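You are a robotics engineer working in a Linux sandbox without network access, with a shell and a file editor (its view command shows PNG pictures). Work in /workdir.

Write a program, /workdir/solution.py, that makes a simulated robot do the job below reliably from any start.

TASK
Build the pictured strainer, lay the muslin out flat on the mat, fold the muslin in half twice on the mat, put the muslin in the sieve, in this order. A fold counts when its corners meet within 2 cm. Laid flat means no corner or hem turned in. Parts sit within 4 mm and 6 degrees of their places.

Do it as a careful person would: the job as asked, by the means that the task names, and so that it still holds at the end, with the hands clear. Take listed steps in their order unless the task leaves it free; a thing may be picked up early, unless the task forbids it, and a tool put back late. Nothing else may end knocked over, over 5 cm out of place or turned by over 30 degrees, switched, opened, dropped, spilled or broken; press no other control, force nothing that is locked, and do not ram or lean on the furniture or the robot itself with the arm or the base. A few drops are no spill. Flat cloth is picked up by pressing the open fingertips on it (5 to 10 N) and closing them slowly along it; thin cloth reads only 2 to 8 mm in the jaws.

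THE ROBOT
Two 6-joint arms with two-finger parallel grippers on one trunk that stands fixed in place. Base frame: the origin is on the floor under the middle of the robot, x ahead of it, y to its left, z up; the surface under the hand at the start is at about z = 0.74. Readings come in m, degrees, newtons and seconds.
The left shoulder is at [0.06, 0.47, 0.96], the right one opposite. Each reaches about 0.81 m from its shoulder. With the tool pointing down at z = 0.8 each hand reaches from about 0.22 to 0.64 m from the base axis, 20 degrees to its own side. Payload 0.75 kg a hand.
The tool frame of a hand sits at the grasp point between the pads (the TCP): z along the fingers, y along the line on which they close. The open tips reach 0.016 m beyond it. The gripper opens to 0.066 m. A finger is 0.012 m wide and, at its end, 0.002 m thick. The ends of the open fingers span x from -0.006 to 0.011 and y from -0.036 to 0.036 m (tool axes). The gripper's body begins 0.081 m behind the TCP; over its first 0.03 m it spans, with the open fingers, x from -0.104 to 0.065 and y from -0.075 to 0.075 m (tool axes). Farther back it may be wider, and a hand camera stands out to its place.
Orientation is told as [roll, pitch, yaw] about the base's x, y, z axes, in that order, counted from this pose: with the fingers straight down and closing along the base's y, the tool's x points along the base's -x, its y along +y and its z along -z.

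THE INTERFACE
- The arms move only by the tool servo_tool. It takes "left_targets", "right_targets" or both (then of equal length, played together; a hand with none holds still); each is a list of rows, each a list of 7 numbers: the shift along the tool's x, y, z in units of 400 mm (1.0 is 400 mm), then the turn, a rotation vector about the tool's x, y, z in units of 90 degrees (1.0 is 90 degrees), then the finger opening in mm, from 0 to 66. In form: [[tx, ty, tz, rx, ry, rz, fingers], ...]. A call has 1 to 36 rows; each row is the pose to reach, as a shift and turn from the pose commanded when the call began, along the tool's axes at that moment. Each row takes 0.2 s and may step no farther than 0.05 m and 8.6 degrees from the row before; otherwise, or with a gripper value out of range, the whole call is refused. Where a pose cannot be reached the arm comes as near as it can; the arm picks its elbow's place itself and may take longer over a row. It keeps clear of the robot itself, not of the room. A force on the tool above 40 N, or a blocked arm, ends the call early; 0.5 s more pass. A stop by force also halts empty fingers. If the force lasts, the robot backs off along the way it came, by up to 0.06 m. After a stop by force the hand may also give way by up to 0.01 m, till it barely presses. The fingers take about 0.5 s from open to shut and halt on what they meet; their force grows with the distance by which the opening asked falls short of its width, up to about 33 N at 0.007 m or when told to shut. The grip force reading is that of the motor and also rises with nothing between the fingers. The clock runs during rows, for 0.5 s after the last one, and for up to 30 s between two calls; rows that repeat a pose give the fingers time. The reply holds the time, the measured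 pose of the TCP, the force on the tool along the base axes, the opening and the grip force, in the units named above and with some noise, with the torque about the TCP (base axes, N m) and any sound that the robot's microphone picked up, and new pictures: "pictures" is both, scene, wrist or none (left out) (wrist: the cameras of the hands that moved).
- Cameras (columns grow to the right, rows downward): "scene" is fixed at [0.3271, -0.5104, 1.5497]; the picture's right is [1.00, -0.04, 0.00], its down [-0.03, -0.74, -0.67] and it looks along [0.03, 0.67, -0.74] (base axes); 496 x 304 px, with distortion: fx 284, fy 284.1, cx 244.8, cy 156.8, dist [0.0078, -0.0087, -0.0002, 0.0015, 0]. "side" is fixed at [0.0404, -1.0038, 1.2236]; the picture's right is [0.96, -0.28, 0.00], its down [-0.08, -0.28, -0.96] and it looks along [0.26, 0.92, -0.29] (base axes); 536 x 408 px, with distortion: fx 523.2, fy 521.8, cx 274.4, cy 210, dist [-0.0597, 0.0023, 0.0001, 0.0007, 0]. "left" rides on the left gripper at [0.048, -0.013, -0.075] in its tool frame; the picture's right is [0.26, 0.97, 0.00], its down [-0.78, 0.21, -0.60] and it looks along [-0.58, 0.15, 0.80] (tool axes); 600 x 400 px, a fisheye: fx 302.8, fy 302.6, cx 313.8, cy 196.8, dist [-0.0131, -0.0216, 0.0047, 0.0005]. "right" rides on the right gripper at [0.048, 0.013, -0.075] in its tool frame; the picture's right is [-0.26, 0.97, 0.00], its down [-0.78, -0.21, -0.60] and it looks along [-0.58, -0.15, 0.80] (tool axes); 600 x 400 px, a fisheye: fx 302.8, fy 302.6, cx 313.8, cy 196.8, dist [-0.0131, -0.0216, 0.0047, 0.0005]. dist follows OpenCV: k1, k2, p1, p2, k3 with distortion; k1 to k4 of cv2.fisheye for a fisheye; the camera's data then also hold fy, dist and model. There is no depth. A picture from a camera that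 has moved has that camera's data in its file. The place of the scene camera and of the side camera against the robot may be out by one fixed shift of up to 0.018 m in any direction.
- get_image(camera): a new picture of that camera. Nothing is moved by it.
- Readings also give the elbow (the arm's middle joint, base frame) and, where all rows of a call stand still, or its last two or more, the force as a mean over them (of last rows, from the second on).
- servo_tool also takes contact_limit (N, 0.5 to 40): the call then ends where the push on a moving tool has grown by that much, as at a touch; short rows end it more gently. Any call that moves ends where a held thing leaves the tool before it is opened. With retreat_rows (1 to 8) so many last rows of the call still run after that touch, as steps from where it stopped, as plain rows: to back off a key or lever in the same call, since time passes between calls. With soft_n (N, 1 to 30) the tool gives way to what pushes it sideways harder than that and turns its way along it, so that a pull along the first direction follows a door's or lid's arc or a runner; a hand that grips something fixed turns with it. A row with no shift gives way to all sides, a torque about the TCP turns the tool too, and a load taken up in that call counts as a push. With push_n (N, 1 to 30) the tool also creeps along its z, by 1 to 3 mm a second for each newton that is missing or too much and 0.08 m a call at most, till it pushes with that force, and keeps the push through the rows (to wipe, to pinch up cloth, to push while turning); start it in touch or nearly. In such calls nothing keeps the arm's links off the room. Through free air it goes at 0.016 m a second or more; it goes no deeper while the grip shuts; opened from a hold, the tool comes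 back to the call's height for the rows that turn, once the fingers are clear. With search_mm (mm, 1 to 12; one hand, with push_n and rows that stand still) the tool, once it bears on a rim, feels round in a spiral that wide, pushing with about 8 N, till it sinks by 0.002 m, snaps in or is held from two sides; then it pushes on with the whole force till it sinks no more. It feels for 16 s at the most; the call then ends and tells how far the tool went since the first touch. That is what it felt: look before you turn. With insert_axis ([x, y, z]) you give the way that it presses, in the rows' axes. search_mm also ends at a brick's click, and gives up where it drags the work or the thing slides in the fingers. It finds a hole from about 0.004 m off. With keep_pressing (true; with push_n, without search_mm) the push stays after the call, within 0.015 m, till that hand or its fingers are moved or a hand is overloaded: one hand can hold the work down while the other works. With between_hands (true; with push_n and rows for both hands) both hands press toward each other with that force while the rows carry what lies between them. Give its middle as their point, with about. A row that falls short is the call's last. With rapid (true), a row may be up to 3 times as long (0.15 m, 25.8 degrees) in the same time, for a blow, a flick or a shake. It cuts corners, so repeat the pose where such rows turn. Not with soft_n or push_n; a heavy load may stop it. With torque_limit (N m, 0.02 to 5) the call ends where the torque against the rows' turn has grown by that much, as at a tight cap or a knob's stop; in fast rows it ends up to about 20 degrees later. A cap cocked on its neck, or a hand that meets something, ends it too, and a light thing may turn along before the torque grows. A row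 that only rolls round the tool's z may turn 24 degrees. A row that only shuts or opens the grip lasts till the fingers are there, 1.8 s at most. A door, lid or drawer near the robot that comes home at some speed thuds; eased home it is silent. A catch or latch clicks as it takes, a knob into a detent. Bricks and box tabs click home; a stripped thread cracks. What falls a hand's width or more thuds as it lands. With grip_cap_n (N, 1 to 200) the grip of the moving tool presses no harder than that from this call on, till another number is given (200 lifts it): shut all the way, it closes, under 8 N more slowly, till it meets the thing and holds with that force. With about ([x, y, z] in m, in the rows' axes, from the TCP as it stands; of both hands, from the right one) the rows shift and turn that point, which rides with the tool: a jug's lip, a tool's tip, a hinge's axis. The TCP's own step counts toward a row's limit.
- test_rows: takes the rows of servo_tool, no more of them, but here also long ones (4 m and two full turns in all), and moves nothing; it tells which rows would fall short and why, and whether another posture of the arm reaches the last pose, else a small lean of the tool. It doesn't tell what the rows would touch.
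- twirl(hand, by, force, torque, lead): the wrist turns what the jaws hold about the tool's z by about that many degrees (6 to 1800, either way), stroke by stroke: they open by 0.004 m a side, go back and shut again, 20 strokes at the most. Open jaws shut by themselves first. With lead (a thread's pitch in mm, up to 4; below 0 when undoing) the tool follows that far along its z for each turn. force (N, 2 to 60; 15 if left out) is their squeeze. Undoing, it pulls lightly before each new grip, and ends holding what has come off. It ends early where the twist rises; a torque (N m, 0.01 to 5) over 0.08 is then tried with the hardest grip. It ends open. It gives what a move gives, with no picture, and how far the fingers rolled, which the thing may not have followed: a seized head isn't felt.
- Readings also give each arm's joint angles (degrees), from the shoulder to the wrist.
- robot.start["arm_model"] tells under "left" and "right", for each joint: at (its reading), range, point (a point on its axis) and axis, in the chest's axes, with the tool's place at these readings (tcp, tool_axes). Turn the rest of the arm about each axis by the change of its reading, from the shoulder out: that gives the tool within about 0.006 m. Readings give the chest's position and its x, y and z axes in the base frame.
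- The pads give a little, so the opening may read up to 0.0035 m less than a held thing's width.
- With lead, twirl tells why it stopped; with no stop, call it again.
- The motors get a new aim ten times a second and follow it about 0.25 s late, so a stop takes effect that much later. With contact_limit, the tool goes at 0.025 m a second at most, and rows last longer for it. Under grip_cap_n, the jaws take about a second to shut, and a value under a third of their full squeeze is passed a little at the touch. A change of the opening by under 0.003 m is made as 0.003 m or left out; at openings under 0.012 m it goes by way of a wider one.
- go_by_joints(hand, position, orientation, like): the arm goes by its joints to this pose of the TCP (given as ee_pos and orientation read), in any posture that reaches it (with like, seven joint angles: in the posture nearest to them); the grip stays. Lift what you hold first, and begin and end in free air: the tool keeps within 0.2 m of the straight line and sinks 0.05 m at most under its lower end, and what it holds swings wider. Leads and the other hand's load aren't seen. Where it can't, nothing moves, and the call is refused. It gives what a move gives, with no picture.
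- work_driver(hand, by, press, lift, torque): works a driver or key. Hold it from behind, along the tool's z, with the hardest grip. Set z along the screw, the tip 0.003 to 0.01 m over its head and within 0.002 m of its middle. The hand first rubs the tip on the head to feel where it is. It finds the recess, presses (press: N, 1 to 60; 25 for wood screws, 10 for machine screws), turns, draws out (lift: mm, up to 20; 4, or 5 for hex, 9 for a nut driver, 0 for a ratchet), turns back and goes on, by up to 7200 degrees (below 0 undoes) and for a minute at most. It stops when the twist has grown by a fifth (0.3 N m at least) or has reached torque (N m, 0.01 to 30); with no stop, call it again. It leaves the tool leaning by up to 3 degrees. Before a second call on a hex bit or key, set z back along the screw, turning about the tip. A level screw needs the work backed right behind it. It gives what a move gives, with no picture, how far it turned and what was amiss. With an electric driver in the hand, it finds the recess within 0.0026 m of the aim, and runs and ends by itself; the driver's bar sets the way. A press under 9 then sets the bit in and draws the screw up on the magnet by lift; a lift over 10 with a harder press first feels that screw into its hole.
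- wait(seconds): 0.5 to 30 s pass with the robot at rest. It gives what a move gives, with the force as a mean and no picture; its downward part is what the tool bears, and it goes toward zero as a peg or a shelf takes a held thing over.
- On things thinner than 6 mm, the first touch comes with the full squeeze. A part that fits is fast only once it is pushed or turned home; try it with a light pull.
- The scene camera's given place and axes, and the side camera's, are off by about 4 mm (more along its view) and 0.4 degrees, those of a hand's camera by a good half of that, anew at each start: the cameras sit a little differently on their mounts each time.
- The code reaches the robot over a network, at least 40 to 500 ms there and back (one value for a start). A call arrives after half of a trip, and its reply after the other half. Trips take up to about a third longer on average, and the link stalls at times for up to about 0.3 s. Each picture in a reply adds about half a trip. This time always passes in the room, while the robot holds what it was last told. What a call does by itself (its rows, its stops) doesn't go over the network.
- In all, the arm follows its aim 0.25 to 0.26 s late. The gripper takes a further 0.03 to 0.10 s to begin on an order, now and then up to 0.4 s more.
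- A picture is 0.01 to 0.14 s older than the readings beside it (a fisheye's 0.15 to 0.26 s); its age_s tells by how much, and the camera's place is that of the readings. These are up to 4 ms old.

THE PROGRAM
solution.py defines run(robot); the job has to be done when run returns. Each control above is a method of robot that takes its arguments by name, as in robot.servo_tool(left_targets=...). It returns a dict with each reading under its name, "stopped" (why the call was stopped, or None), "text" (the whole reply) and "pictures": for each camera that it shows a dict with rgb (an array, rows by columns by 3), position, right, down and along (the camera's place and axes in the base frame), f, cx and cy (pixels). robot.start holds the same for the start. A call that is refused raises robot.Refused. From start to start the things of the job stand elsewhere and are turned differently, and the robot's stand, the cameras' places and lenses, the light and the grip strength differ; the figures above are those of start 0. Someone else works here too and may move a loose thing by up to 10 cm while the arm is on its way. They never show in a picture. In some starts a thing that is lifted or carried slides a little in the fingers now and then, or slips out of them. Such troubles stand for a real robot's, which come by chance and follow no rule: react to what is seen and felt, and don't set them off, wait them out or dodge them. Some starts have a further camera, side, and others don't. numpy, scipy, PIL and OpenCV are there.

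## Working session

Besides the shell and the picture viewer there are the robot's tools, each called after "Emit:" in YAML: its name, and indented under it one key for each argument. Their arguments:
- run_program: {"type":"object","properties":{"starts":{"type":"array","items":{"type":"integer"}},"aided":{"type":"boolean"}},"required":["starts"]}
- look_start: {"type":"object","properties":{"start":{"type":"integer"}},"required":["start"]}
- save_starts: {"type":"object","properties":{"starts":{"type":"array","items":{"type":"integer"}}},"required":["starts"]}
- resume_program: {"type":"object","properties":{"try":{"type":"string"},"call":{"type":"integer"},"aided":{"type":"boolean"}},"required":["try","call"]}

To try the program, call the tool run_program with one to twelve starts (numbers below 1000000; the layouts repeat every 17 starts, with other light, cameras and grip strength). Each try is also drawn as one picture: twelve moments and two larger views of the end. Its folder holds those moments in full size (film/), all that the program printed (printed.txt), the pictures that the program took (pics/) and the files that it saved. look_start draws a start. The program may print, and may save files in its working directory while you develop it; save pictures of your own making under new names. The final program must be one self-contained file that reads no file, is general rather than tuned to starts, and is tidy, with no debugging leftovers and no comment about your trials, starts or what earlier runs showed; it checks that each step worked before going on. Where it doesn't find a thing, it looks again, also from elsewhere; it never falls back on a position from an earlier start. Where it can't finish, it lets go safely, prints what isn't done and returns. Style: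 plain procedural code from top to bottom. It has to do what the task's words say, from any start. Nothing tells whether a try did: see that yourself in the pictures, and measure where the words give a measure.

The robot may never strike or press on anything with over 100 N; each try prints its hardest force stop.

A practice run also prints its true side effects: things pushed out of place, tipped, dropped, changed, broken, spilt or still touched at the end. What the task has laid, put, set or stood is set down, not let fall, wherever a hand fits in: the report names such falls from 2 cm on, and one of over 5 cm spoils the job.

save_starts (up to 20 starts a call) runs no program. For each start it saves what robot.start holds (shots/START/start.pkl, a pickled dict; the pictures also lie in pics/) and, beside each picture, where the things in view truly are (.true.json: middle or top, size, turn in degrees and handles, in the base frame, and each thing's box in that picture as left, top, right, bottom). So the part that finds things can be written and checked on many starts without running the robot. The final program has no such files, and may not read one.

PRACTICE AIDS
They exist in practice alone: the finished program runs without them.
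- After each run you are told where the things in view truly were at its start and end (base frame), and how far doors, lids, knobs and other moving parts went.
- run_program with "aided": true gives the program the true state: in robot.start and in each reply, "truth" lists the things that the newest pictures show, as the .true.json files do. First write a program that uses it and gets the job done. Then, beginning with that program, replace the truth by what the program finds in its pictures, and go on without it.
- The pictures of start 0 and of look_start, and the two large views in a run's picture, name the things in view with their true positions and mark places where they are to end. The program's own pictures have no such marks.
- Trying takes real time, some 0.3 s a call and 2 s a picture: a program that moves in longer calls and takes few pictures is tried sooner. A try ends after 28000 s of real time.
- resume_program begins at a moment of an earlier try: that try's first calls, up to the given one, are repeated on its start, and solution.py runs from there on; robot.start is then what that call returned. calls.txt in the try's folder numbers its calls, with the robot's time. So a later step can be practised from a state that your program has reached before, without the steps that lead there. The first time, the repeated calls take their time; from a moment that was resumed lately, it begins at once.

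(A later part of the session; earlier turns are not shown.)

```bash
cd /workdir; cat src/60_cloth.py src/63_pinch.py
```

```text
# ---------------------------------------------------------------- seeing the muslin

SIDE = 0.24


def cloth_cells(w, view):
    """Which cells show muslin in this view, and which can be judged at all."""
    colour, seen = overhead(without_surroundings(w, view), MAT_TOP + 0.001)
    mat = place_of(w, "mat")
    on_mat, off_mat = covered(mat, MAT_HALF - 0.005, MAT_HALF - 0.005), ~covered(mat, MAT_HALF + 0.005, MAT_HALF + 0.005)
    red, blueness = colour[..., 0], colour[..., 2] - colour[..., 0]
    if (seen & off_mat).sum() < 200:
        blue, table_red = 60.0, 180.0
    else:
        blue = np.percentile(blueness[seen & off_mat], 65)
        table_red = np.median(red[seen & off_mat & (blueness > 0.6 * blue)])
    dark = table_red / 1.36
    if (seen & on_mat).sum() > 2000:
        dark = min(np.percentile(red[seen & on_mat], 15) * 1.05, dark * 1.15)
    white = np.percentile(red[seen], 99.5) if seen.any() else 255.0
    pale = blueness < 0.42 * blue
    bright = red > dark + max(0.4 * (white - dark), 0.2 * dark)
    cloth = np.where(on_mat, bright, pale & np.where(off_mat, red > 0.6 * dark, bright))
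    arm = cv2.dilate((red < 0.6 * dark).astype(np.uint8), disc(2)) > 0
    beside = MAP_XY[..., 1] < w["cloth_limit"]
    return cloth, seen & ~arm & beside & (on_mat | (table_red < 232) & (MAP_XY[..., 0] > TABLE_EDGE))


def find_cloth(w, views):
    """The muslin's outline as all these views agree on it, or None."""
    votes = [cloth_cells(w, view) for view in views]
    judged = np.any([seen for _, seen in votes], 0)
    mask = tidy(np.all([cloth | ~seen for cloth, seen in votes], 0) & judged)
    for area, points in patches(mask):
        cells = tuple(np.round((points - MAP_START) / CELL).astype(int).T)
        cut = cv2.dilate(np.pad(~judged, 1, constant_values=True).astype(np.uint8), disc(3))[1:-1, 1:-1][cells] > 0
        if 0.08 < area / SIDE ** 2 < 1.25 and cut.mean() < 0.45 and np.ptp(points, axis=0).max() < 1.6 * SIDE:
            return {"outline": evenly(points), "share": area / SIDE ** 2, "cut": points[cut],
                    "middle": np.r_[middle_of(points), MAT_TOP]}
    return None


def middle_of(points):
    moments = cv2.moments(points.astype(np.float32))
    return np.array([moments["m10"], moments["m01"]]) / moments["m00"]


def evenly(points, step=0.002):
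    """A closed outline, smoothed and cut into equal steps."""
    points = sum(np.roll(points, k, 0) for k in (-1, 0, 1)) / 3
    closed = np.vstack([points, points[:1]])
    length = np.r_[0, np.cumsum(np.linalg.norm(np.diff(closed, axis=0), axis=1))]
    return np.stack([np.interp(np.arange(0, length[-1], step), length, closed[:, k]) for k in (0, 1)], 1)


def fit_line(points):
    """A point on the best line, its direction along the points' order, and their scatter about it."""
    middle = points.mean(0)
    _, sizes, axes = np.linalg.svd(points - middle, full_matrices=False)
    return middle, axes[0] * np.sign(axes[0] @ (points[-1] - points[0])), sizes[1] / np.sqrt(len(points))


def cross2(a, b):
    return a[..., 0] * b[..., 1] - a[..., 1] * b[..., 0]


def jutting_points(cloth):
    """The places where the outline juts out, each with the way into the cloth and how much it is like a true corner."""
    outline, found = cloth["outline"], []
    before, after = unit(outline - np.roll(outline, 9, 0)), unit(np.roll(outline, -9, 0) - outline)
    turn = np.arctan2(cross2(before, after), (before * after).sum(1))
    for k in np.flatnonzero((turn > 0.45) & (turn >= np.max([np.roll(turn, k) for k in range(-9, 10)], 0))):
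        if len(cloth["cut"]) and np.linalg.norm(cloth["cut"] - outline[k], axis=1).min() < 0.008:
            continue
        _, first, rough_first = fit_line(np.roll(outline, -k, 0)[-20:-2])
        _, second, rough_second = fit_line(np.roll(outline, -k, 0)[3:21])
        angle = np.arctan2(cross2(first, second), first @ second)
        likeness = np.exp(-((angle - np.pi / 2) / 0.4) ** 2 - (max(rough_first, rough_second) / 0.003) ** 2
                          - (max(angle - turn[k], 0) / 0.5) ** 2)
        found.append({"point": np.r_[outline[k], MAT_TOP], "inward": bearing(after[k] - before[k] + second - first),
                      "turn": turn[k], "likeness": likeness, "index": k})
    return found


def four_sides(cloth):
    """The corners of the four-sided figure that fits the outline best, counter-clockwise, and the outline's worst miss."""
    outline = cloth["outline"]
    corners = cv2.boxPoints(cv2.minAreaRect(outline.astype(np.float32))).astype(float)
    corners = corners if cross2(corners[1] - corners[0], corners[2] - corners[1]) > 0 else corners[::-1]
    for _ in range(2):
        sides = np.roll(corners, -1, 0) - corners
        depth = cross2(unit(sides), outline[:, None] - corners)
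        along = ((outline[:, None] - corners) * sides).sum(2) / (sides ** 2).sum(1)
        lines = []
        for k in range(4):
            own = (np.abs(depth).argmin(1) == k) & (np.abs(along[:, k] - 0.5) < 0.4)
            if own.sum() < 8:
                return corners, 1.0
            lines.append(fit_line(outline[own][np.argsort(along[own, k])])[:2])
        corners = np.array([a + u * cross2(b - a, v) / cross2(u, v) for (a, u), (b, v) in zip(lines[-1:] + lines, lines)])
    depth = cross2(unit(np.roll(corners, -1, 0) - corners), outline[:, None] - corners)
    missing = np.linalg.norm(outline[:, None] - corners, axis=2).min(0)
    return corners, max(np.abs(depth.min(1)).max(), 0.7 * missing.max())


def corner_gaps(cloth):
    """The corners of the whole square that fits the outline best, and how far the outline falls short of each."""
    corners = four_sides(cloth)[0]
    spokes = ((corners - corners.mean(0)) @ [1, 1j] * (-1j) ** np.arange(4)).sum()
    ideal = (SIDE + 0.002) / np.sqrt(2) * spokes / abs(spokes) * 1j ** np.arange(4)
    ideal = corners.mean(0) + np.c_[ideal.real, ideal.imag]
    return ideal, np.array([max(-depth_in(cloth, corner), 0.0) for corner in ideal])


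def side_lengths(corners):
    return np.linalg.norm(np.roll(corners, -1, 0) - corners, axis=1)


def depth_in(cloth, point):
    """How far a point lies inside the muslin's outline."""
    return cv2.pointPolygonTest(1000 * cloth["outline"].astype(np.float32), (1000 * point[0], 1000 * point[1]), True) / 1000


def on_mat_by(w, point):
    """How far a point lies inside the mat's edge."""
    return MAT_HALF - np.abs(apply(inv(place_of(w, "mat")), [point[0], point[1], MAT_TOP])[:2]).max()


def has_folds(cloth, count):
    """Whether the outline is that of the muslin lying flat, or truly folded in half once or twice."""
    corners, miss = four_sides(cloth)
    sides = np.sort(side_lengths(corners))
    if count == 0:
        return cloth["share"] > 0.98 and corner_gaps(cloth)[1].max() < 0.007 and sides[0] > SIDE - 0.01
    over = sides - (SIDE / 2, SIDE / 2, SIDE / count, SIDE / count)
    return miss < 0.012 and over.min() > -0.016 and over.max() < 0.016


def look_at_cloth(w, target):
    """Find the muslin near the target, with both cameras if both hands reach there."""
    views, mat_seen = [], on_mat_by(w, target) < 0
    loosen(w, "mat", 0.004, 0.025)
    for turn, distance in ((1.75, 0.42), (0.2, 0.38), (-1.0, 0.38)):
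        poses = {hand: watch_pose(w, hand, target, -SIDES[hand] * turn, distance, 0.42 if turn > 1 else 0.0) for hand in HANDS}
        if turn < 1 or target[1] < -0.15 or poses["left"] is None:
            poses["left"] = park(w, "left")
        if poses["right"] is None:
            poses["right"] = park(w, "right")
        new = watch(w, poses)
        views += new
        mat_seen = any([observe(w, view, "mat", mat_shape) for view in new]) or mat_seen
        if not mat_seen and len(views) > 1:
            mat_seen = locate(w, "mat", views, MAT_TOP, 0.0004)
        cloth = find_cloth(w, views)
        if cloth is not None and len(cloth["cut"]) < 8:
            break
        if cloth is not None:
            target = cloth["middle"]
    return cloth


def search_cloth(w):
    """Find the muslin: on the mat or where the hands last left it, else anywhere on the free part of the table."""
    mat = place_of(w, "mat")[:3, 3]
    beside = [np.r_[x, y, MAT_TOP] for x, y in ((0.52, -0.22), (0.34, -0.26), (0.46, -0.46), (0.6, 0.02))]
    first = [mat] if w["on_mat"] else []
    for target in first + beside + [mat]:
        cloth = look_at_cloth(w, target)
        if cloth is not None:
            w["on_mat"] = on_mat_by(w, cloth["middle"]) > -0.04
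            print("seen", round(cloth["share"], 3), four_sides(cloth)[1], side_lengths(four_sides(cloth)[0]), "gaps", (corner_gaps(cloth)[1] * 1e3).round(), len(cloth["cut"])); cloth_state(w, "seen")  # DEV
            return cloth
    raise GiveUp("cannot find the muslin")


# ---------------------------------------------------------------- pinching the muslin
# A style tells where the outer and the inner finger start and where they meet, counted inward from the muslin's edge,
# and how much lower the outer one stands. A scoop sweeps the outer finger along the mat against the inner one, and
# takes all layers by a short tab; a ridge has both fingers on the cloth, and gathers its top layer alone.

SCOOP, RIDGE = (-0.007, 0.021, 0.021, 0.0025), (0.006, 0.048, 0.027, 0.0)
PINCH_PUSH, HEM_INSET = 7.0, 0.008


def level_pose(w, hand, spot, yaw, tilt):
    """The most upright pose with both fingertips on the spot, tipped by the rotation vector `tilt`, and its cost; or None."""
    for pitch in sorted(np.radians(np.arange(-50, 51, 5)), key=abs):
        T = raised(at_tip(rot(tilt) @ tool_axes(yaw, pitch), spot), 0.006 * abs(np.sin(pitch)))
        if fits(w, hand, T, 0.006) and fits(w, hand, raised(T, 0.04), 0.006):
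            return (pitch / 0.6) ** 2 + 0.1 * wrap(yaw - outward(w, hand, spot)) ** 2, T
    return None


def grasps_at(w, hand, edge, way, style):
    """The ways for a hand to pinch in this style from the edge point inward along `way`: its poses open and shut."""
    outer, inner, meet, lower = style
    spot = edge + (outer + inner) / 2 * way
    spot[2] = (MAT_TOP if on_mat_by(w, edge + inner * way) > 0 else TABLE) + 0.001
    level = (on_mat_by(w, edge + outer * way) > 0) == (spot[2] > MAT_TOP)
    tilt = np.cross(way, UP) * lower / (inner - outer) * (1.0 if level else 0.4)
    return [{"cost": cost, "way": way, "style": style, "pose": T, "held": shifted(T, (meet - (outer + inner) / 2) * way)}
            for cost, T in filter(None, (level_pose(w, hand, spot, bearing(way) + flip, tilt) for flip in (-np.pi / 2, np.pi / 2)))]


def closing_pose(grasp, opening):
    return between(grasp["held"], grasp["pose"], opening / opening_for(grasp))


def on_one_level(w, edge, way, style):
    """Whether the mat's edge leaves the fingers free to close in this style."""
    outer, inner = (on_mat_by(w, edge + far * way) for far in style[:2])
    return max(outer, inner) < -0.006 or inner > 0.006 and outer > (0.001 if style[0] > 0 else -0.016)


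def edge_grasps(w, hand, cloth, point, way, style):
    """The ways for a hand to pinch the muslin's edge near a point, closing along `way`."""
    for aside in sorted(np.arange(-0.024, 0.025, 0.002), key=abs):
        track = [point + aside * np.cross(UP, way) + far * way for far in np.arange(-0.01, 0.02, 0.001)]
        edge = next((spot for spot in track if depth_in(cloth, spot) > 0.0005), None)
        if edge is None or depth_in(cloth, edge + style[1] * way) < HEM_INSET:
            continue
        for extra, own in enumerate([style] + [(*np.add(RIDGE[:3], deeper), 0.0) for deeper in np.arange(0.0, 0.035, 0.006)]):
            if on_one_level(w, edge, way, own):
                return [dict(grasp, cost=grasp["cost"] + 20 * abs(aside) + 0.6 * extra + (extra > 0))
                        for grasp in grasps_at(w, hand, edge, way, own)]
        break
    return []


def widened(grasp):
    """The grasp to try where this one came up empty."""
    outer, inner, meet, lower = grasp["style"]
    more = min(0.016, 0.065 - (inner - outer))
    out, along = (0.15 * more, 0.85 * more) if outer < 0 else (more / 2, 0.0)
    style = (outer - out, inner + more - out, meet + along, lower)
    return dict(grasp, style=style, pose=shifted(grasp["pose"], (style[0] + style[1] - outer - inner) / 2 * grasp["way"]),
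                held=shifted(grasp["held"], (style[2] - meet) * grasp["way"]))


def opening_for(grasp):
    return 1000 * (grasp["style"][1] - grasp["style"][0])


def holds_cloth(w, hand):
    return w[hand]["opening"] > 0.0008


def close_on_cloth(w, grasps):
    """Press the open fingertips down, close them slowly, and lift a little."""
    touch_down(w, {hand: grasp["pose"] for hand, grasp in grasps.items()})
    press(w, PINCH_PUSH, {hand: [opening_for(grasp)] for hand, grasp in grasps.items()})
    for h, g in grasps.items(): print('pressed', h, g["style"], miss_of(w, h, g["pose"], TIP) * 1e3, w[h]['force'], np.degrees(split_turn(w[h], g["pose"])).round())  # DEV
    goals, grips = {}, {}
    for hand, grasp in grasps.items():
        grips[hand] = [*np.linspace(opening_for(grasp), 13.0, 6), 0.0, 0.0, 0.0]
        sunk = miss_of(w, hand, grasp["pose"], TIP)[2]
        goals[hand] = [raised(closing_pose(grasp, grip), sunk) for grip in grips[hand][1:7]]
    if not move_hands(w, goals, step=0.012, grip=grips, forces=dict.fromkeys(grasps, -PINCH_PUSH * UP)):
        press(w, PINCH_PUSH, dict.fromkeys(grasps, [0.0] * 2))
    for h, g in grasps.items(): print('shut', h, w[h]['opening'], miss_of(w, h, g["held"], TIP) * 1e3, w[h]['force'])  # DEV
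    for _ in range(3):
        if move_hands(w, {hand: [raised(grasp["held"], 0.025)] for hand, grasp in grasps.items()}, step=0.012, grip=0.0):
            break
    print('lifted', [w[h]['opening'] for h in grasps])  # DEV
    regain_aims(w, grasps)


def in_groups(w, poses):
    """The hands together if there is room for both at these poses, else one by one."""
    return [list(poses)] if clearance(w, poses) > 0.005 else [[hand] for hand in poses]


def park_others(w, hands):
    for hand in HANDS:
        if hand not in hands and np.linalg.norm(miss_of(w, hand, park(w, hand))) > 0.03:
            travel(w, {hand: park(w, hand)})


def come_over(w, poses, grips):
    """Bring these hands down to just above their poses, with the other one out of the way."""
    park_others(w, poses)
    travel(w, {hand: raised(T, 0.08) for hand, T in poses.items()}, {hand: [raised(T, 0.014)] for hand, T in poses.items()},
           grip=grips, learn=True)


def pinch(w, grasps):
    """Take the muslin with these grasps, widening those that come up empty; tell whether all hands hold it."""
    come_over(w, {hand: grasp["pose"] for hand, grasp in grasps.items()},
              {hand: [opening_for(grasp)] for hand, grasp in grasps.items()})
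    close_on_cloth(w, grasps)
    empty = {hand: widened(grasp) for hand, grasp in grasps.items() if not holds_cloth(w, hand)}
    if empty and clearance(w, {hand: grasp["pose"] for hand, grasp in empty.items()}) > 0:
        grasps.update(empty)
        move_hands(w, {hand: [raised(grasp["pose"], 0.016)] for hand, grasp in empty.items()},
                   grip={hand: [opening_for(grasp)] for hand, grasp in empty.items()})
        close_on_cloth(w, empty)
    if all(holds_cloth(w, hand) for hand in grasps):
        return True
    w["missed_at"] += [tip_of(grasp["held"]) for hand, grasp in grasps.items() if not holds_cloth(w, hand)]
    move_hands(w, {hand: [raised(grasp["held"], 0.003)] for hand, grasp in grasps.items()}, step=0.012)
    let_go(w, {hand: -grasp["way"] for hand, grasp in grasps.items()})
    return False


def carry(w, routes, step):
    """Take the muslin along the routes; if it slips, go on with what is still held. Tell whether it all arrived."""
    if not move_hands(w, routes, step=step) and any(holds_cloth(w, hand) for hand in routes):
        regain_aims(w, routes)
        move_hands(w, {hand: route[-1:] for hand, route in routes.items()}, step=step)
    return all(holds_cloth(w, hand) for hand in routes)


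def let_go(w, aways, stroke=0.03, force=0.0, poses=None, opening=16.0):
    """Open the fingers and stroke them off the muslin, each hand its own way, so that the tab it held lies down."""
    poses = poses or {hand: tool(w, hand) for hand in aways}
    set_grips(w, aways, min(opening, 16.0))
    ends = {}
    for hand, away in aways.items():
        steps = [shifted(poses[hand], share * stroke * away) for share in (1.0, 0.75, 0.5, 0.25, 0.0)]
        ends[hand] = next((T for T in steps if fits(w, hand, T, 0.002)), steps[-1])
    for goals, options in (({hand: [T] for hand, T in ends.items()}, {"step": 0.008, "forces": dict.fromkeys(ends, -force * UP)}),
                           ({hand: [raised(T, 0.07)] for hand, T in ends.items()}, {})):
        for _ in range(3):
            if move_hands(w, goals, grip=opening, **options):
                break
        print("stroked", *[(h, miss_of(w, h, goals[h][0], TIP) * 1e3, w[h]["force"]) for h in goals]) if options else 0  # DEV
```

```bash
cd /workdir; cat src/65_handle.py src/70_fold.py
```

```text
# ---------------------------------------------------------------- laying the muslin out

IRON = 2.5
SMOOTHING, SMOOTH_PUSH = (0.001, 0.059, 0.059, -0.002), 4.0


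def is_near(jut, points):
    return float(any(np.linalg.norm((jut["point"] - point)[:2]) < 0.05 for point in points))


def trail_route(w, hand, T):
    """Poses that lift the muslin from the pinch at T and trail it down across the mat, toward the hand's side; or None."""
    along, yaw = np.array([0.0, SIDES[hand], 0.0]), split_turn(w[hand], T)[2]
    for nearer in np.arange(0.0, 0.1, 0.015):
        middle = place_of(w, "mat")[:3, 3] + [-0.6 * nearer, -0.025, 0.0]
        points = [tip_of(T) + UP * 0.25, middle + (nearer - 0.13) * along + UP * (0.35 - nearer),
                  middle + (nearer - 0.13) * along + UP * (0.27 - nearer), middle + 0.09 * along + UP * 0.05,
                  middle + 0.12 * along + UP * 0.006]
        route = [hold_pose(w, hand, point, yaw) for point in points]
        if all(step is not None for step in route):
            return route
    return None


def draw_out(w, cloth):
    """Lift the muslin by one point of its outline, and lay it out lengthwise over the mat."""
    options = [(jut["turn"] + 2 * jut["likeness"] - 0.3 * (grasp["cost"] + skew ** 2) - is_near(jut, w["missed_at"])
                + w["chance"].uniform(0, 0.2), hand, grasp, jut)
               for hand in HANDS for jut in jutting_points(cloth) for skew in (0.0, 0.5, -0.5)
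               for grasp in edge_grasps(w, hand, cloth, jut["point"], heading(jut["inward"] + skew), SCOOP)]
    for _, hand, grasp, jut in sorted(options, key=lambda option: -option[0]):
        route = trail_route(w, hand, grasp["held"])
        if route is not None:
            if pinch(w, {hand: grasp}):
                carry(w, {hand: route}, 0.035)
                w.update(held_at=[], missed_at=[], on_mat=True)
                let_go(w, {hand: np.array([0.0, SIDES[hand], 0.0])})
            return


def lay_frame(w):
    """Where the muslin is to lie: on the mat, turned and shifted a little toward where the hands reach its corners best."""
    mat = place_of(w, "mat")
    yaw = wrap(yaw_of(mat), np.pi / 2)
    turn = np.clip(0.4 * yaw, -0.14, 0.14)
    return upright(*mat[:3, 3], yaw - turn) @ pose(p=[0.0, 0.1 * abs(turn) - 0.017, 0.0])


def lay_route(w, hand, plan, grasp, width, drag=0.0):
    """A hand's poses from holding the muslin up, `width` from the other hand, to having trailed it down; or None."""
    inset = abs(cross2(plan["span"], tip_of(grasp["held"]) - plan["pair"][hand]["point"]))
    end = SIDE / 2 - min(inset, 0.025) if plan["hem"] else 0.07
    across = min(width / 2, 0.116) - (hand == "right") * width
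    yaw = split_turn(w[hand], grasp["held"])[2] + plan["swing"]
    route = [hold_pose(w, hand, apply(lay_frame(w), [plan["way"] * (end - behind), across, height]), yaw)
             for behind, height in ((0.27 + drag, 0.27), (0.235 + drag, 0.19), (0.065 + drag / 2, 0.045), (0.0, 0.003))]
    if all(T is not None and abs(split_turn(w[hand], T)[2] - yaw) < 1 for T in route) and (drag == 0 or tip_of(route[0])[0] > TABLE_EDGE - 0.027):
        return route
    return None


def plan_spread(w, cloth, pair, hem):
    """How both hands pinch these two points and lay the muslin down, the same side up; or None."""
    span = pair["left"]["point"] - pair["right"]["point"]
    plan = {"pair": pair, "hem": hem, "span": unit(span), "swing": wrap(yaw_of(lay_frame(w)) + np.pi / 2 - bearing(span)),
            "way": np.sign(cross2(span, cloth["middle"] - pair["right"]["point"]))}
    options = {hand: [dict(grasp, cost=grasp["cost"] + 2 * (skew - 0.4) ** 2) for skew in (0.4, -0.4, 0.0, 0.8, 1.2, 1.57)
                      for grasp in edge_grasps(w, hand, cloth, pair[hand]["point"], -SIDES[hand] * heading(
                          bearing(span) - SIDES[hand] * plan["way"] * skew), pair[hand]["style"])] for hand in HANDS}
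    tried = 0
    for both in sorted(((a, b) for a in options["left"] for b in options["right"]), key=lambda p: p[0]["cost"] + p[1]["cost"]):
        grasps = dict(zip(HANDS, both))
        held = {hand: grasp["held"] for hand, grasp in grasps.items()}
        if any(grasp.get("useless") for grasp in both) or clearance(w, held) < 0.006:
            continue
        width = np.linalg.norm(tip_of(held["left"]) - tip_of(held["right"]))
        routes = {hand: lay_route(w, hand, plan, grasps[hand], width) for hand in HANDS}
        for hand in HANDS:
            grasps[hand]["useless"] = routes[hand] is None
        if all(routes.values()):
            routes = {hand: [raised(held[hand], 0.17)] + routes[hand] for hand in HANDS}
            if tightest(w, held, routes) > 0.003:
                return dict(plan, grasps=grasps, routes=routes, cost=both[0]["cost"] + both[1]["cost"] + 0.5 * plan["swing"] ** 2)
            tried += 1
            if tried > 4:
                break
    return None


def choose_spread(w, cloth):
    """The plan for the two points of the outline that are most like the ends of one hem, or None."""
    juts, outline, pairs = jutting_points(cloth), cloth["outline"], []
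    for jut in juts:
        layered = 0.36 < cloth["share"] < 0.65 and len(w["held_at"]) and not is_near(jut, w["held_at"])
        jut["style"] = RIDGE if layered else SCOOP
    for first in juts:
        for second in juts:
            span = second["point"] - first["point"]
            length, count = np.linalg.norm(span), (second["index"] - first["index"]) % len(outline)
            if length < 0.15 or count > len(outline) / 2:
                continue
            bulge = np.abs(cross2(unit(span), np.roll(outline, -first["index"], 0)[:count] - first["point"][:2])).max()
            hem = bulge < 0.018 and 0.19 < length < 0.262
            again = is_near(first, w["held_at"]) * is_near(second, w["held_at"])
            score = (first["likeness"] + second["likeness"] + 0.3 * (first["turn"] + second["turn"])
                     + 4 * length - 3 * (length > 0.27) + hem * (1 + 2 * max(first["likeness"], second["likeness"]))
                     - 4 * again - 0.7 * (is_near(first, w["missed_at"]) + is_near(second, w["missed_at"]))
                     + w["chance"].uniform(0, 0.2))
            if hem and cloth["share"] > 0.8:
                score += 3 * np.exp(-(min(length - SIDE, 0) / 0.012) ** 2) + 3.4 * again
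            pairs += [(score, dict(zip(HANDS, pair)), hem) for pair in ((first, second), (second, first))
                      if pair[0]["point"][1] - pair[1]["point"][1] > -0.06]
    best = None
    for score, pair, hem in sorted(pairs, key=lambda pair: -pair[0]):
        if best is not None and score < best["score"]:
            break
        plan = plan_spread(w, cloth, pair, hem)
        if plan is not None and (best is None or score - 0.3 * plan["cost"] > best["score"]):
            best = dict(plan, score=score - 0.3 * plan["cost"])
    return best


def hands_apart(w):
    return np.linalg.norm(tip_of(tool(w, "left")) - tip_of(tool(w, "right")))


def draw_taut(w, poses, step, most):
    """Move the hands apart from these poses until they lag, or are as far apart as the muslin allows."""
    along = tip_of(poses["left"]) - tip_of(poses["right"])
    for extra in np.arange(step, most - np.linalg.norm(along) + step / 2, step):
        move_hands(w, {hand: [shifted(poses[hand], SIDES[hand] * unit(along) * extra / 2)] for hand in HANDS}, step=0.012)
        lag = np.linalg.norm(along) + extra - hands_apart(w)
        print("stretch", round(hands_apart(w), 4), round(lag * 1e3, 1), w["left"]["opening"], w["right"]["opening"])  # DEV
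        if lag > 0.007 or not all(holds_cloth(w, hand) for hand in HANDS):
            break


def spread_out(w, cloth, plan):
    """Lift the muslin with both hands, draw it taut, and trail it down on the mat."""
    grasps, routes = plan["grasps"], plan["routes"]
    if not pinch(w, grasps):
        return
    held = carry(w, {hand: routes[hand][:2] for hand in HANDS}, 0.035)
    if held:
        draw_taut(w, {hand: routes[hand][1] for hand in HANDS}, 0.014 if plan["hem"] else 0.022,
                  SIDE - 0.008 if cloth["share"] > 0.75 else 1.15 * SIDE)
        plan["hem"] = hands_apart(w) < SIDE + 0.005 and (plan["hem"] or hands_apart(w) > 0.18)
        for drag in (0.07, 0.05, 0.03, 0.0) if plan["hem"] else (0.0,):
            taut = {hand: lay_route(w, hand, plan, grasps[hand], hands_apart(w) - 0.004, drag) for hand in HANDS}
            if all(taut.values()) and tightest(w, {hand: tool(w, hand) for hand in HANDS}, taut) > 0:
                routes = taut
                print("drag", drag)  # DEV
                break
    cloth_state(w, "hanging")  # DEV
    held = carry(w, {hand: routes[hand][-4:] for hand in HANDS}, 0.024)
    cloth_state(w, "down")  # DEV
    w.update(held_at=[tip_of(tool(w, hand)) for hand in HANDS], missed_at=[])
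    let_go(w, {hand: -rot(UP * plan["swing"]) @ grasps[hand]["way"] for hand in HANDS}, 0.036, IRON * held,
           {hand: routes[hand][-1] for hand in HANDS})


def smoothing_stroke(w, corner, inward):
    """The best way to pin the muslin near a corner with one finger and stroke out over it with the other, or None."""
    options = []
    for hand in HANDS:
        for skew in (0.0, 0.35, -0.35, 0.65, -0.65):
            way = rot(UP * skew) @ inward
            edge = corner + 0.009 * (inward - way)
            options += [(grasp["cost"] + 2 * skew ** 2 + 0.2 * SIDES[hand] * inward[1], hand, grasp)
                        for grasp in grasps_at(w, hand, edge, way, SMOOTHING)
                        if fits(w, hand, shifted(grasp["pose"], -0.008 * way), 0.006)]
    return min(options, key=lambda option: option[0])[1:] if options else None


def smoothing_pose(grasp, opening):
    """The pose with the inner finger at its place and the outer one, this far off, just clear of the muslin."""
    tilt = SMOOTHING[3] * (1000 / max(opening, 14.0) - 1000 / opening_for(grasp))
    T = closing_pose(grasp, opening)
    return at_tip(rot(np.cross(grasp["way"], UP) * tilt) @ T[:3, :3], tip_of(T))


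def smooth_corners(w, strokes):
    """Press the fingertips on the muslin and open them, so that the outer ones lay its corners down."""
    grips = [*np.linspace(12.0, 58.0, 8), OPEN]
    firsts = {hand: smoothing_pose(grasp, grips[0]) for hand, grasp in strokes.items()}
    come_over(w, firsts, dict.fromkeys(strokes, grips[:1]))
    touch_down(w, firsts)
    goals = {hand: [raised(smoothing_pose(grasp, grip), miss_of(w, hand, firsts[hand], TIP)[2]) for grip in grips]
             for hand, grasp in strokes.items()}
    move_hands(w, goals, step=0.03, grip=dict.fromkeys(strokes, grips + [OPEN] * 3),
               forces=dict.fromkeys(strokes, -SMOOTH_PUSH * UP))
    print("smoothed", *[(h, miss_of(w, h, goals[h][-1], TIP) * 1e3, w[h]["force"]) for h in goals])  # DEV
    rise(w, strokes, 0.06)


def smooth_out(w, corners):
    """Stroke down these corners, each given with its way into the muslin; two at a time where there is room."""
    strokes = list(filter(None, (smoothing_stroke(w, *corner) for corner in sorted(corners, key=lambda corner: corner[0][0]))))
    print("strokes", [(h, g["pose"][:2, 3].round(2), round(g["cost"], 1)) for h, g in strokes])  # DEV
    while strokes:
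        now = dict([strokes.pop(0)])
        if strokes and strokes[0][0] not in now:
            now.update([strokes.pop(0)])
        for hands in in_groups(w, {hand: grasp["held"] for hand, grasp in now.items()}):
            smooth_corners(w, {hand: now[hand] for hand in hands})
        cloth_state(w, "smoothed")  # DEV


def lay_flat(w, cloth):
    """Work on the muslin until it lies flat on the mat, and give its outline."""
    smoothed, near_misses = False, 0
    for _ in range(30):
        corners, gaps = corner_gaps(cloth)
        corners = np.c_[corners, np.full(4, MAT_TOP)]
        on_mat = min(on_mat_by(w, corner) for corner in corners) > -0.01
        if on_mat and has_folds(cloth, 0):
            return cloth
        near_misses += cloth["share"] > 0.9 and not smoothed
        small = 0.005 < gaps.max() < (0.017 if near_misses < 3 else 0.03) and cloth["share"] > 0.96
        smoothed = on_mat and small and not smoothed
        if smoothed:
            smooth_out(w, [(corner, unit(corners.mean(0) - corner)) for corner in corners[gaps > 0.005]])
        else:
            in_reach = cloth["middle"][1] > place_of(w, "mat")[1, 3] - 0.2
            plan = choose_spread(w, cloth) if in_reach and near_misses < 7 else None
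            if plan: print("plan", round(plan["score"], 1), plan["hem"], plan["way"], round(plan["swing"], 1))  # DEV
            if plan:
                spread_out(w, cloth, plan)
            else:
                draw_out(w, cloth)
                near_misses = 0
        cloth = search_cloth(w)
    raise GiveUp("the muslin does not lie flat")


# ---------------------------------------------------------------- folding
# Layers cannot be told apart in a picture, so a corner is only seen while it juts out from the others.
# A fold's end is told by its lowest corner, the way in which the top layer was laid, and the way out to its side.

MIDDLE_RIDGE = (0.001, 0.057, 0.029, 0.0)
END_SCOOP, CORNER_SCOOP = (-0.008, 0.024, 0.024, 0.0033), (-0.008, 0.036, 0.036, 0.005)
STAGGER, OVERLAP, END_INSET, RELEASE, BACK = 0.02, 0.01, 0.045, 0.03, 0.5


def corners_of(cloth):
    return np.c_[four_sides(cloth)[0], np.full(4, MAT_TOP)]


def fold_ends(cloth, toward):
    """The two corners that lie behind and the two that lie ahead in this direction, in matching order."""
    turned = (np.roll(corners_of(cloth), -k, 0) for k in range(4))
    a, b, c, d = max(turned, key=lambda own: unit(own[2] - own[1] + own[3] - own[0]) @ toward)
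    return np.array([a, b]), np.array([d, c])


def hand_at(w, point):
    return "left" if point[1] > place_of(w, "mat")[1, 3] else "right"


def outlines_at(w, ends):
    """The muslin's edge near each hand's end, seen from straight above: how far ahead of the corner and out to its side."""
    options = [{hand: watch_pose(w, hand, end["corner"], SIDES[hand] * turn, 0.24) for hand, end in ends.items()}
               for turn in (0.0, -0.5, 0.5, -1.0)]
    options = [poses for poses in options if all(T is not None for T in poses.values())]
    poses = max(options, key=lambda poses: min(clearance(w, poses), 0.02))
    found = {}
    for hands in in_groups(w, poses):
        park_others(w, hands)
        for hand, view in zip(hands, watch(w, {hand: poses[hand] for hand in hands})):
            cloth, seen = cloth_cells(w, view)
            end, cells = ends[hand], tidy(cloth & seen, 1, 1) > 0
            local = (MAP_XY[cells] - end["corner"][:2]) @ np.c_[end["way"], end["aside"]][:2]
            found[hand] = local[np.all((local > -0.045) & (local < 0.06), 1)]
            corner_map(w, view, end, found[hand])  # DEV
    return found


def outer_corner(end, points):
    """Where the foremost layer's corner lies, counted from the end's lowest corner."""
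    if len(points) < 20:
        return -0.045 * (end["way"] + end["aside"])
    ahead = np.percentile(points[points[:, 1] > points[:, 1].max() - 0.035, 0], 99.5)
    aside = np.percentile(points[points[:, 0] > ahead - np.clip(ahead - 0.003, 0.006, 0.016), 1], 99)
    return ahead * end["way"] + aside * end["aside"]


def drag_top(w, drags):
    """Press each hand's shut fingertips on the top layer at its point, and draw that along by its shift."""
    poses = {hand: hold_pose(w, hand, point + shift / 2, outward(w, hand, point), margin=0.015)
             for hand, (point, shift) in drags.items()}
    poses = {hand: shifted(T, 0.002 * UP - drags[hand][1] / 2) for hand, T in poses.items() if T is not None}
    for hands in in_groups(w, poses) if poses else ():
        come_over(w, {hand: poses[hand] for hand in hands}, dict.fromkeys(hands, [0.0]))
        touch_down(w, {hand: poses[hand] for hand in hands})
        goals = {hand: [shifted(tool(w, hand), drags[hand][1])] for hand in hands}
        move_hands(w, goals, step=0.005, forces={hand: -3.0 * UP + 2.0 * unit(drags[hand][1]) for hand in hands})
        for h in hands: print("dragged", h, (drags[h][1] * 1e3).round(), (miss_of(w, h, goals[h][0], TIP) * 1e3).round(1))  # DEV
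        rise(w, hands, 0.04)
        cloth_state(w, "dragged")  # DEV


def true_up(w, ends, short, leave):
    """Draw the top layer out, which is `short` of these ends, until it shows, and back until it juts out by `leave`."""
    ends = dict(ends)
    for attempt in range(4):
        drags = {}
        if short:
            misses = {hand: -short * end["way"] for hand, end in ends.items()}
        else:
            misses = {hand: outer_corner(ends[hand], points) for hand, points in outlines_at(w, ends).items()}
            print("overhang", {h: (np.array([ends[h]["way"], ends[h]["aside"]]) @ m * 1e3).round(1) for h, m in misses.items()})  # DEV
        for hand, miss in misses.items():
            end = ends[hand]
            corner, way, aside = end["corner"], end["way"], end["aside"]
            if miss @ way < 0.007:
                drags[hand] = (corner - (0.03 + short) * way - 0.028 * aside, (0.016 + short) * way)
                continue
            back = leave * (attempt == 0) * way - miss
            if np.linalg.norm(back) > 0.004:
                drags[hand] = (corner + miss - 0.045 * way - 0.026 * aside, back)
            del ends[hand]
        drag_top(w, drags)
        short = 0.0
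        if not ends:
            return True
    return False


def middle_routes(w, hand, middle, spoke, way, trail):
    """Ways for a hand to lift a point of the fold line, swing round and trail both halves down: (grasp, poses)."""
    swing, end = wrap(bearing(trail) - bearing(way)), place_of(w, "mat")[:3, 3] + 0.045 * trail
    stages = [(middle + (end - 0.18 * trail - middle) * share + 0.145 * UP, share) for share in np.linspace(0, 1, 4)]
    stages += [(end - behind * trail + height * UP, 1.0) for behind, height in ((0.135, 0.1), (0.045, 0.04), (0.0, 0.008))]
    found = []
    for grasp in grasps_at(w, hand, middle + spoke - MIDDLE_RIDGE[2] * way, way, MIDDLE_RIDGE):
        yaw, route = split_turn(w[hand], grasp["pose"])[2], []
        for point, share in stages:
            T = hold_pose(w, hand, point + rot(UP * swing * share) @ (spoke + 0.0015 * unit(spoke)), yaw + swing * share)
            if T is None or abs(split_turn(w[hand], T)[2] - yaw - swing * share) > 1:
                break
            route.append(T)
        else:
            found.append((grasp, route))
    return found


def plan_first_fold(w, cloth, side):
    """Both hands' grasps and routes, and the way they trail, for a closed edge on the far (1) or near (-1) side; or None."""
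    behind, ahead = fold_ends(cloth, side * heading(yaw_of(lay_frame(w))))
    way = unit((ahead - behind).sum(0))
    right, left = sorted((behind + ahead) / 2 - STAGGER / 2 * way, key=lambda point: point[1])
    for turn in (-0.7, -0.55):
        trail = side * heading(turn)
        for reach in ((0.36, -0.36), (0.4, -0.4), (0.39, -0.43), (0.36, -0.45), (0.3, -0.3)):
            options = [middle_routes(w, hand, (left + right) / 2, own * (left - right), way, trail) for hand, own in zip(HANDS, reach)]
            for both in sorted(itertools.product(*options), key=lambda both: both[0][0]["cost"] + both[1][0]["cost"]):
                grasps, routes = (dict(zip(HANDS, own)) for own in zip(*both))
                if tightest(w, {hand: grasps[hand]["pose"] for hand in HANDS}, routes) > 0.004:
                    print("fold plan", turn, reach, [np.degrees(split_turn(w[h], T)).round() for h in HANDS for T in (grasps[h]["pose"], routes[h][3], routes[h][-1])])  # DEV
                    return grasps, routes, trail
    return None


def fold_first(w, cloth):
    """Lift the flat muslin along its middle line and trail it down, the hem last held on top; tell whether it is true."""
    side = 1 if not w["held_at"] or np.mean(w["held_at"], 0)[0] < cloth["middle"][0] else -1
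    plan = plan_first_fold(w, cloth, side) or plan_first_fold(w, cloth, -side)
    if plan is None:
        return False
    grasps, routes, way = plan
    begin_fold(w, 1, -grasps["left"]["way"], side); w["_way"] = -way  # DEV
    if not pinch(w, grasps):
        return False
    carry(w, {hand: routes[hand][:4] for hand in HANDS}, 0.025)
    held = carry(w, {hand: routes[hand][4:] for hand in HANDS}, 0.018)
    w["held_at"], w["open_side"] = [tip_of(tool(w, hand)) for hand in HANDS], -way
    let_go(w, dict.fromkeys(HANDS, way), 0.024)
    cloth = search_cloth(w)
    closed, hem = fold_ends(cloth, -way)
    if not held or np.abs((closed - hem) @ way - (SIDE + STAGGER) / 2).max() > 0.02:
        return False
    ends = {hand_at(w, own): {"corner": own, "way": -way, "aside": unit(own - other)} for own, other in (hem, hem[::-1])}
    for hand, points in outlines_at(w, ends).items():
        found = outer_corner(ends[hand], points)
        ends[hand]["corner"] = ends[hand]["corner"] + found
        ends[hand]["gap"] = np.linalg.norm(points - [found @ -way, found @ ends[hand]["aside"]], axis=1).min(initial=1.0)
    length = np.linalg.norm(ends["left"]["corner"] - ends["right"]["corner"])
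    print("lower", length, [(e["corner"].round(4), round(e["gap"] * 1e3, 1)) for e in ends.values()])  # DEV
    w["ends"] = ends
    return true_up(w, ends, STAGGER, 0.0)


def turning_route(w, hand, grasp, start, goal):
    """How far back the fingers can point, and the poses that turn the muslin's point `start` over onto `goal`; or None."""
    way, first = unit(goal - start), tip_of(grasp["held"])
    span = goal - start + (OVERLAP - 2 * (first - start) @ way) * way
    twist = 2 * wrap(bearing(way) - bearing(grasp["way"]))
    hinge = np.cross(UP, rot(UP * twist) @ grasp["way"])
    for back in np.arange(BACK, -0.65, -0.1):
        route = [at_tip(rot(hinge * back * share) @ rot(UP * twist * share) @ grasp["held"][:3, :3],
                        first + span * (1 - np.cos(np.pi * share)) / 2
                        + UP * (0.008 * share + 0.38 * (span @ way) * np.sin(np.pi * share)))
                 for share in np.linspace(0.1, 1.0, 10)]
        if all(fits(w, hand, T, 0.003) for T in [shifted(route[-1], RELEASE * way)] + route[::-1]):
            return back, route
    return None


def layer_left(w, hand, edge, way):
    """Whether the hand's camera still sees muslin lying where the edge was lifted from."""
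    cloth, seen = cloth_cells(w, look(w, hand))
    zone = seen & covered(upright(*(edge + 0.014 * way), bearing(way)), 0.009, 0.02)
    print("zone", zone.sum(), (cloth & zone).sum())  # DEV
    return (cloth & zone).sum() > 0.2 * zone.sum()


def lift_all_layers(w, hand, grasp, edge, route):
    """Pinch the muslin's edge and lift it along the route; put it back if it slips or a layer stays behind."""
    if not pinch(w, {hand: grasp}):
        return False
    held = carry(w, {hand: route}, 0.014)
    cloth_state(w, "lifted")  # DEV
    if held and not layer_left(w, hand, edge, grasp["way"]):
        return True
    carry(w, {hand: route[-2::-1] + [raised(grasp["held"], 0.005)]}, 0.014)
    let_go(w, {hand: -grasp["way"]}, 0.02)
    return False


def plan_second_fold(w, cloth, style):
    """The best way for the left hand to scoop up one end of the doubled muslin and turn it over, or None."""
    plans = []
    for cost, (moved, resting) in enumerate((HANDS[::-1], HANDS)):
        start, goal = w["ends"][moved]["corner"], w["ends"][resting]["corner"]
        way = unit(goal - start)
        across = np.cross(way, np.cross(way, w["open_side"]))
        point = start + END_INSET * across
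        for skew in (0.0, 0.25, 0.5):
            for grasp in edge_grasps(w, "left", cloth, point, np.cos(skew) * way + np.sin(skew) * across, style):
                if found := turning_route(w, "left", grasp, start, goal):
                    plans.append({"cost": cost + grasp["cost"] + 4 * skew ** 2 - 1.5 * found[0], "hand": "left", "grasp": grasp,
                                  "route": found[1], "point": point, "back": found[0], "skew": skew,
                                  "end": {"corner": goal, "way": way, "aside": -across}})
    return min(plans, key=lambda plan: plan["cost"], default=None)


def fold_second(w, cloth):
    """Turn one end of the doubled muslin over onto the other; tell whether the corners were seen to meet."""
    style = END_SCOOP
    for _ in range(3):
        plan = plan_second_fold(w, cloth, style)
        if plan is None:
            return False
        hand, route, end = plan["hand"], plan["route"], plan["end"]
        print("turn", hand, plan["grasp"]["style"], plan["skew"], round(plan["back"], 2), end["way"].round(1)); begin_fold(w, 2, end["way"], end["corner"])  # DEV
        if lift_all_layers(w, hand, plan["grasp"], plan["point"], route[:3]):
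            break
        cloth, style = search_cloth(w), widened(plan["grasp"])["style"]
    else:
        return False
    carry(w, {hand: route[3:]}, 0.014)
    settle(w, hand, route[-1], 0.003, TIP, 1)
    print("turned", miss_of(w, hand, route[-1], TIP) * 1e3, w[hand]["opening"]); cloth_state(w, "down")  # DEV
    level = at_tip(rot(np.cross(end["way"], UP) * max(plan["back"], 0)) @ route[-1][:3, :3], tip_of(route[-1]) - LOWER * UP)
    let_go(w, {hand: end["way"]}, RELEASE, poses={hand: level}, opening=20.0)
    cloth_state(w, "released")  # DEV
    w["open_end"] = end["way"]
    for inset in SWEEPS:
        smooth_out(w, [(end["corner"] + 0.004 * end["way"] - inset * end["aside"], -end["way"])])
    return true_up(w, {hand_at(w, end["corner"]): end}, 0.0, 0.006)


def sieve_route(w, grasp, inward):
    """The left hand's poses that take the hanging muslin over the sieve and trail it in, and the way it trails; or None."""
    sieve, routes = place_of(w, "sieve"), []
    floor, first_yaw = sieve[:3, 3] - UP * 0.03, split_turn(w["left"], grasp["held"])[2]
    for way in (heading(yaw_of(sieve) + (k + 0.5) * np.pi / 2) for k in range(4)):
        yaw = first_yaw + wrap(bearing(way) - bearing(-inward))
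        points = [floor + way * ahead + UP * height for ahead, height in
                  ((-0.075, 0.195), (-0.075, 0.145), (-0.02, 0.092), (0.035, 0.038), (0.055, 0.011))]
        route = [hold_pose(w, "left", np.r_[(tip_of(grasp["held"]) + 0.1 * inward)[:2], points[0][2]], first_yaw)]
        route += [hold_pose(w, "left", point, yaw, margin=-1.0) for point in points]
        if all(T is not None for T in route) and all(abs(split_turn(w["left"], T)[2] - yaw) < 1 for T in route[1:]):
            routes.append((abs(yaw - first_yaw) + 4 * tilt_of(route[-1] @ pose(DOWN)), route, way))
    return min(routes, key=lambda option: option[0])[1:] if routes else None


def put_in_sieve(w, cloth, style):
    """Scoop up the folded muslin by its loose corners and lay it in the sieve; tell whether it arrived."""
    corners = corners_of(cloth)
    corner = max(corners, key=lambda corner: corner @ (w["open_side"] + w["open_end"]))
    inward = unit(corners.mean(0) - corner)
    grasps = [dict(grasp, cost=grasp["cost"] + 4 * skew ** 2) for skew in (0.0, 0.3, -0.3, 0.6, -0.6)
              for grasp in edge_grasps(w, "left", cloth, corner + 0.04 * abs(skew) * (inward - rot(UP * skew) @ inward), rot(UP * skew) @ inward, style)]
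    for grasp in sorted(grasps, key=lambda grasp: grasp["cost"]):
        plan = sieve_route(w, grasp, inward)
        lift = [hold_pose(w, "left", tip_of(grasp["held"]) + ahead * inward + height * UP, split_turn(w["left"], grasp["held"])[2])
                for ahead, height in ((0.005, 0.03), (0.03, 0.07))]
        if plan is None or any(T is None for T in lift):
            continue
        print("carry", grasp["style"], np.degrees(wrap(bearing(grasp["way"]) - bearing(inward))).round(), np.degrees(split_turn(w["left"], grasp["pose"])).round())  # DEV
        if not lift_all_layers(w, "left", grasp, corner, lift):
            return False
        route, way = plan
        held = carry(w, {"left": route[:1]}, 0.025) and carry(w, {"left": route[1:2]}, 0.025)
        cloth_state(w, "hanging")  # DEV
        held = held and carry(w, {"left": route[2:]}, 0.012)
        cloth_state(w, "down")  # DEV
        set_grips(w, ["left"], 20.0)
        ahead = shifted(tool(w, "left"), 0.014 * way)
        move(w, "left", ahead, raised(ahead, 0.1), grip=26.0, step=0.014)
        return held
    return False
```

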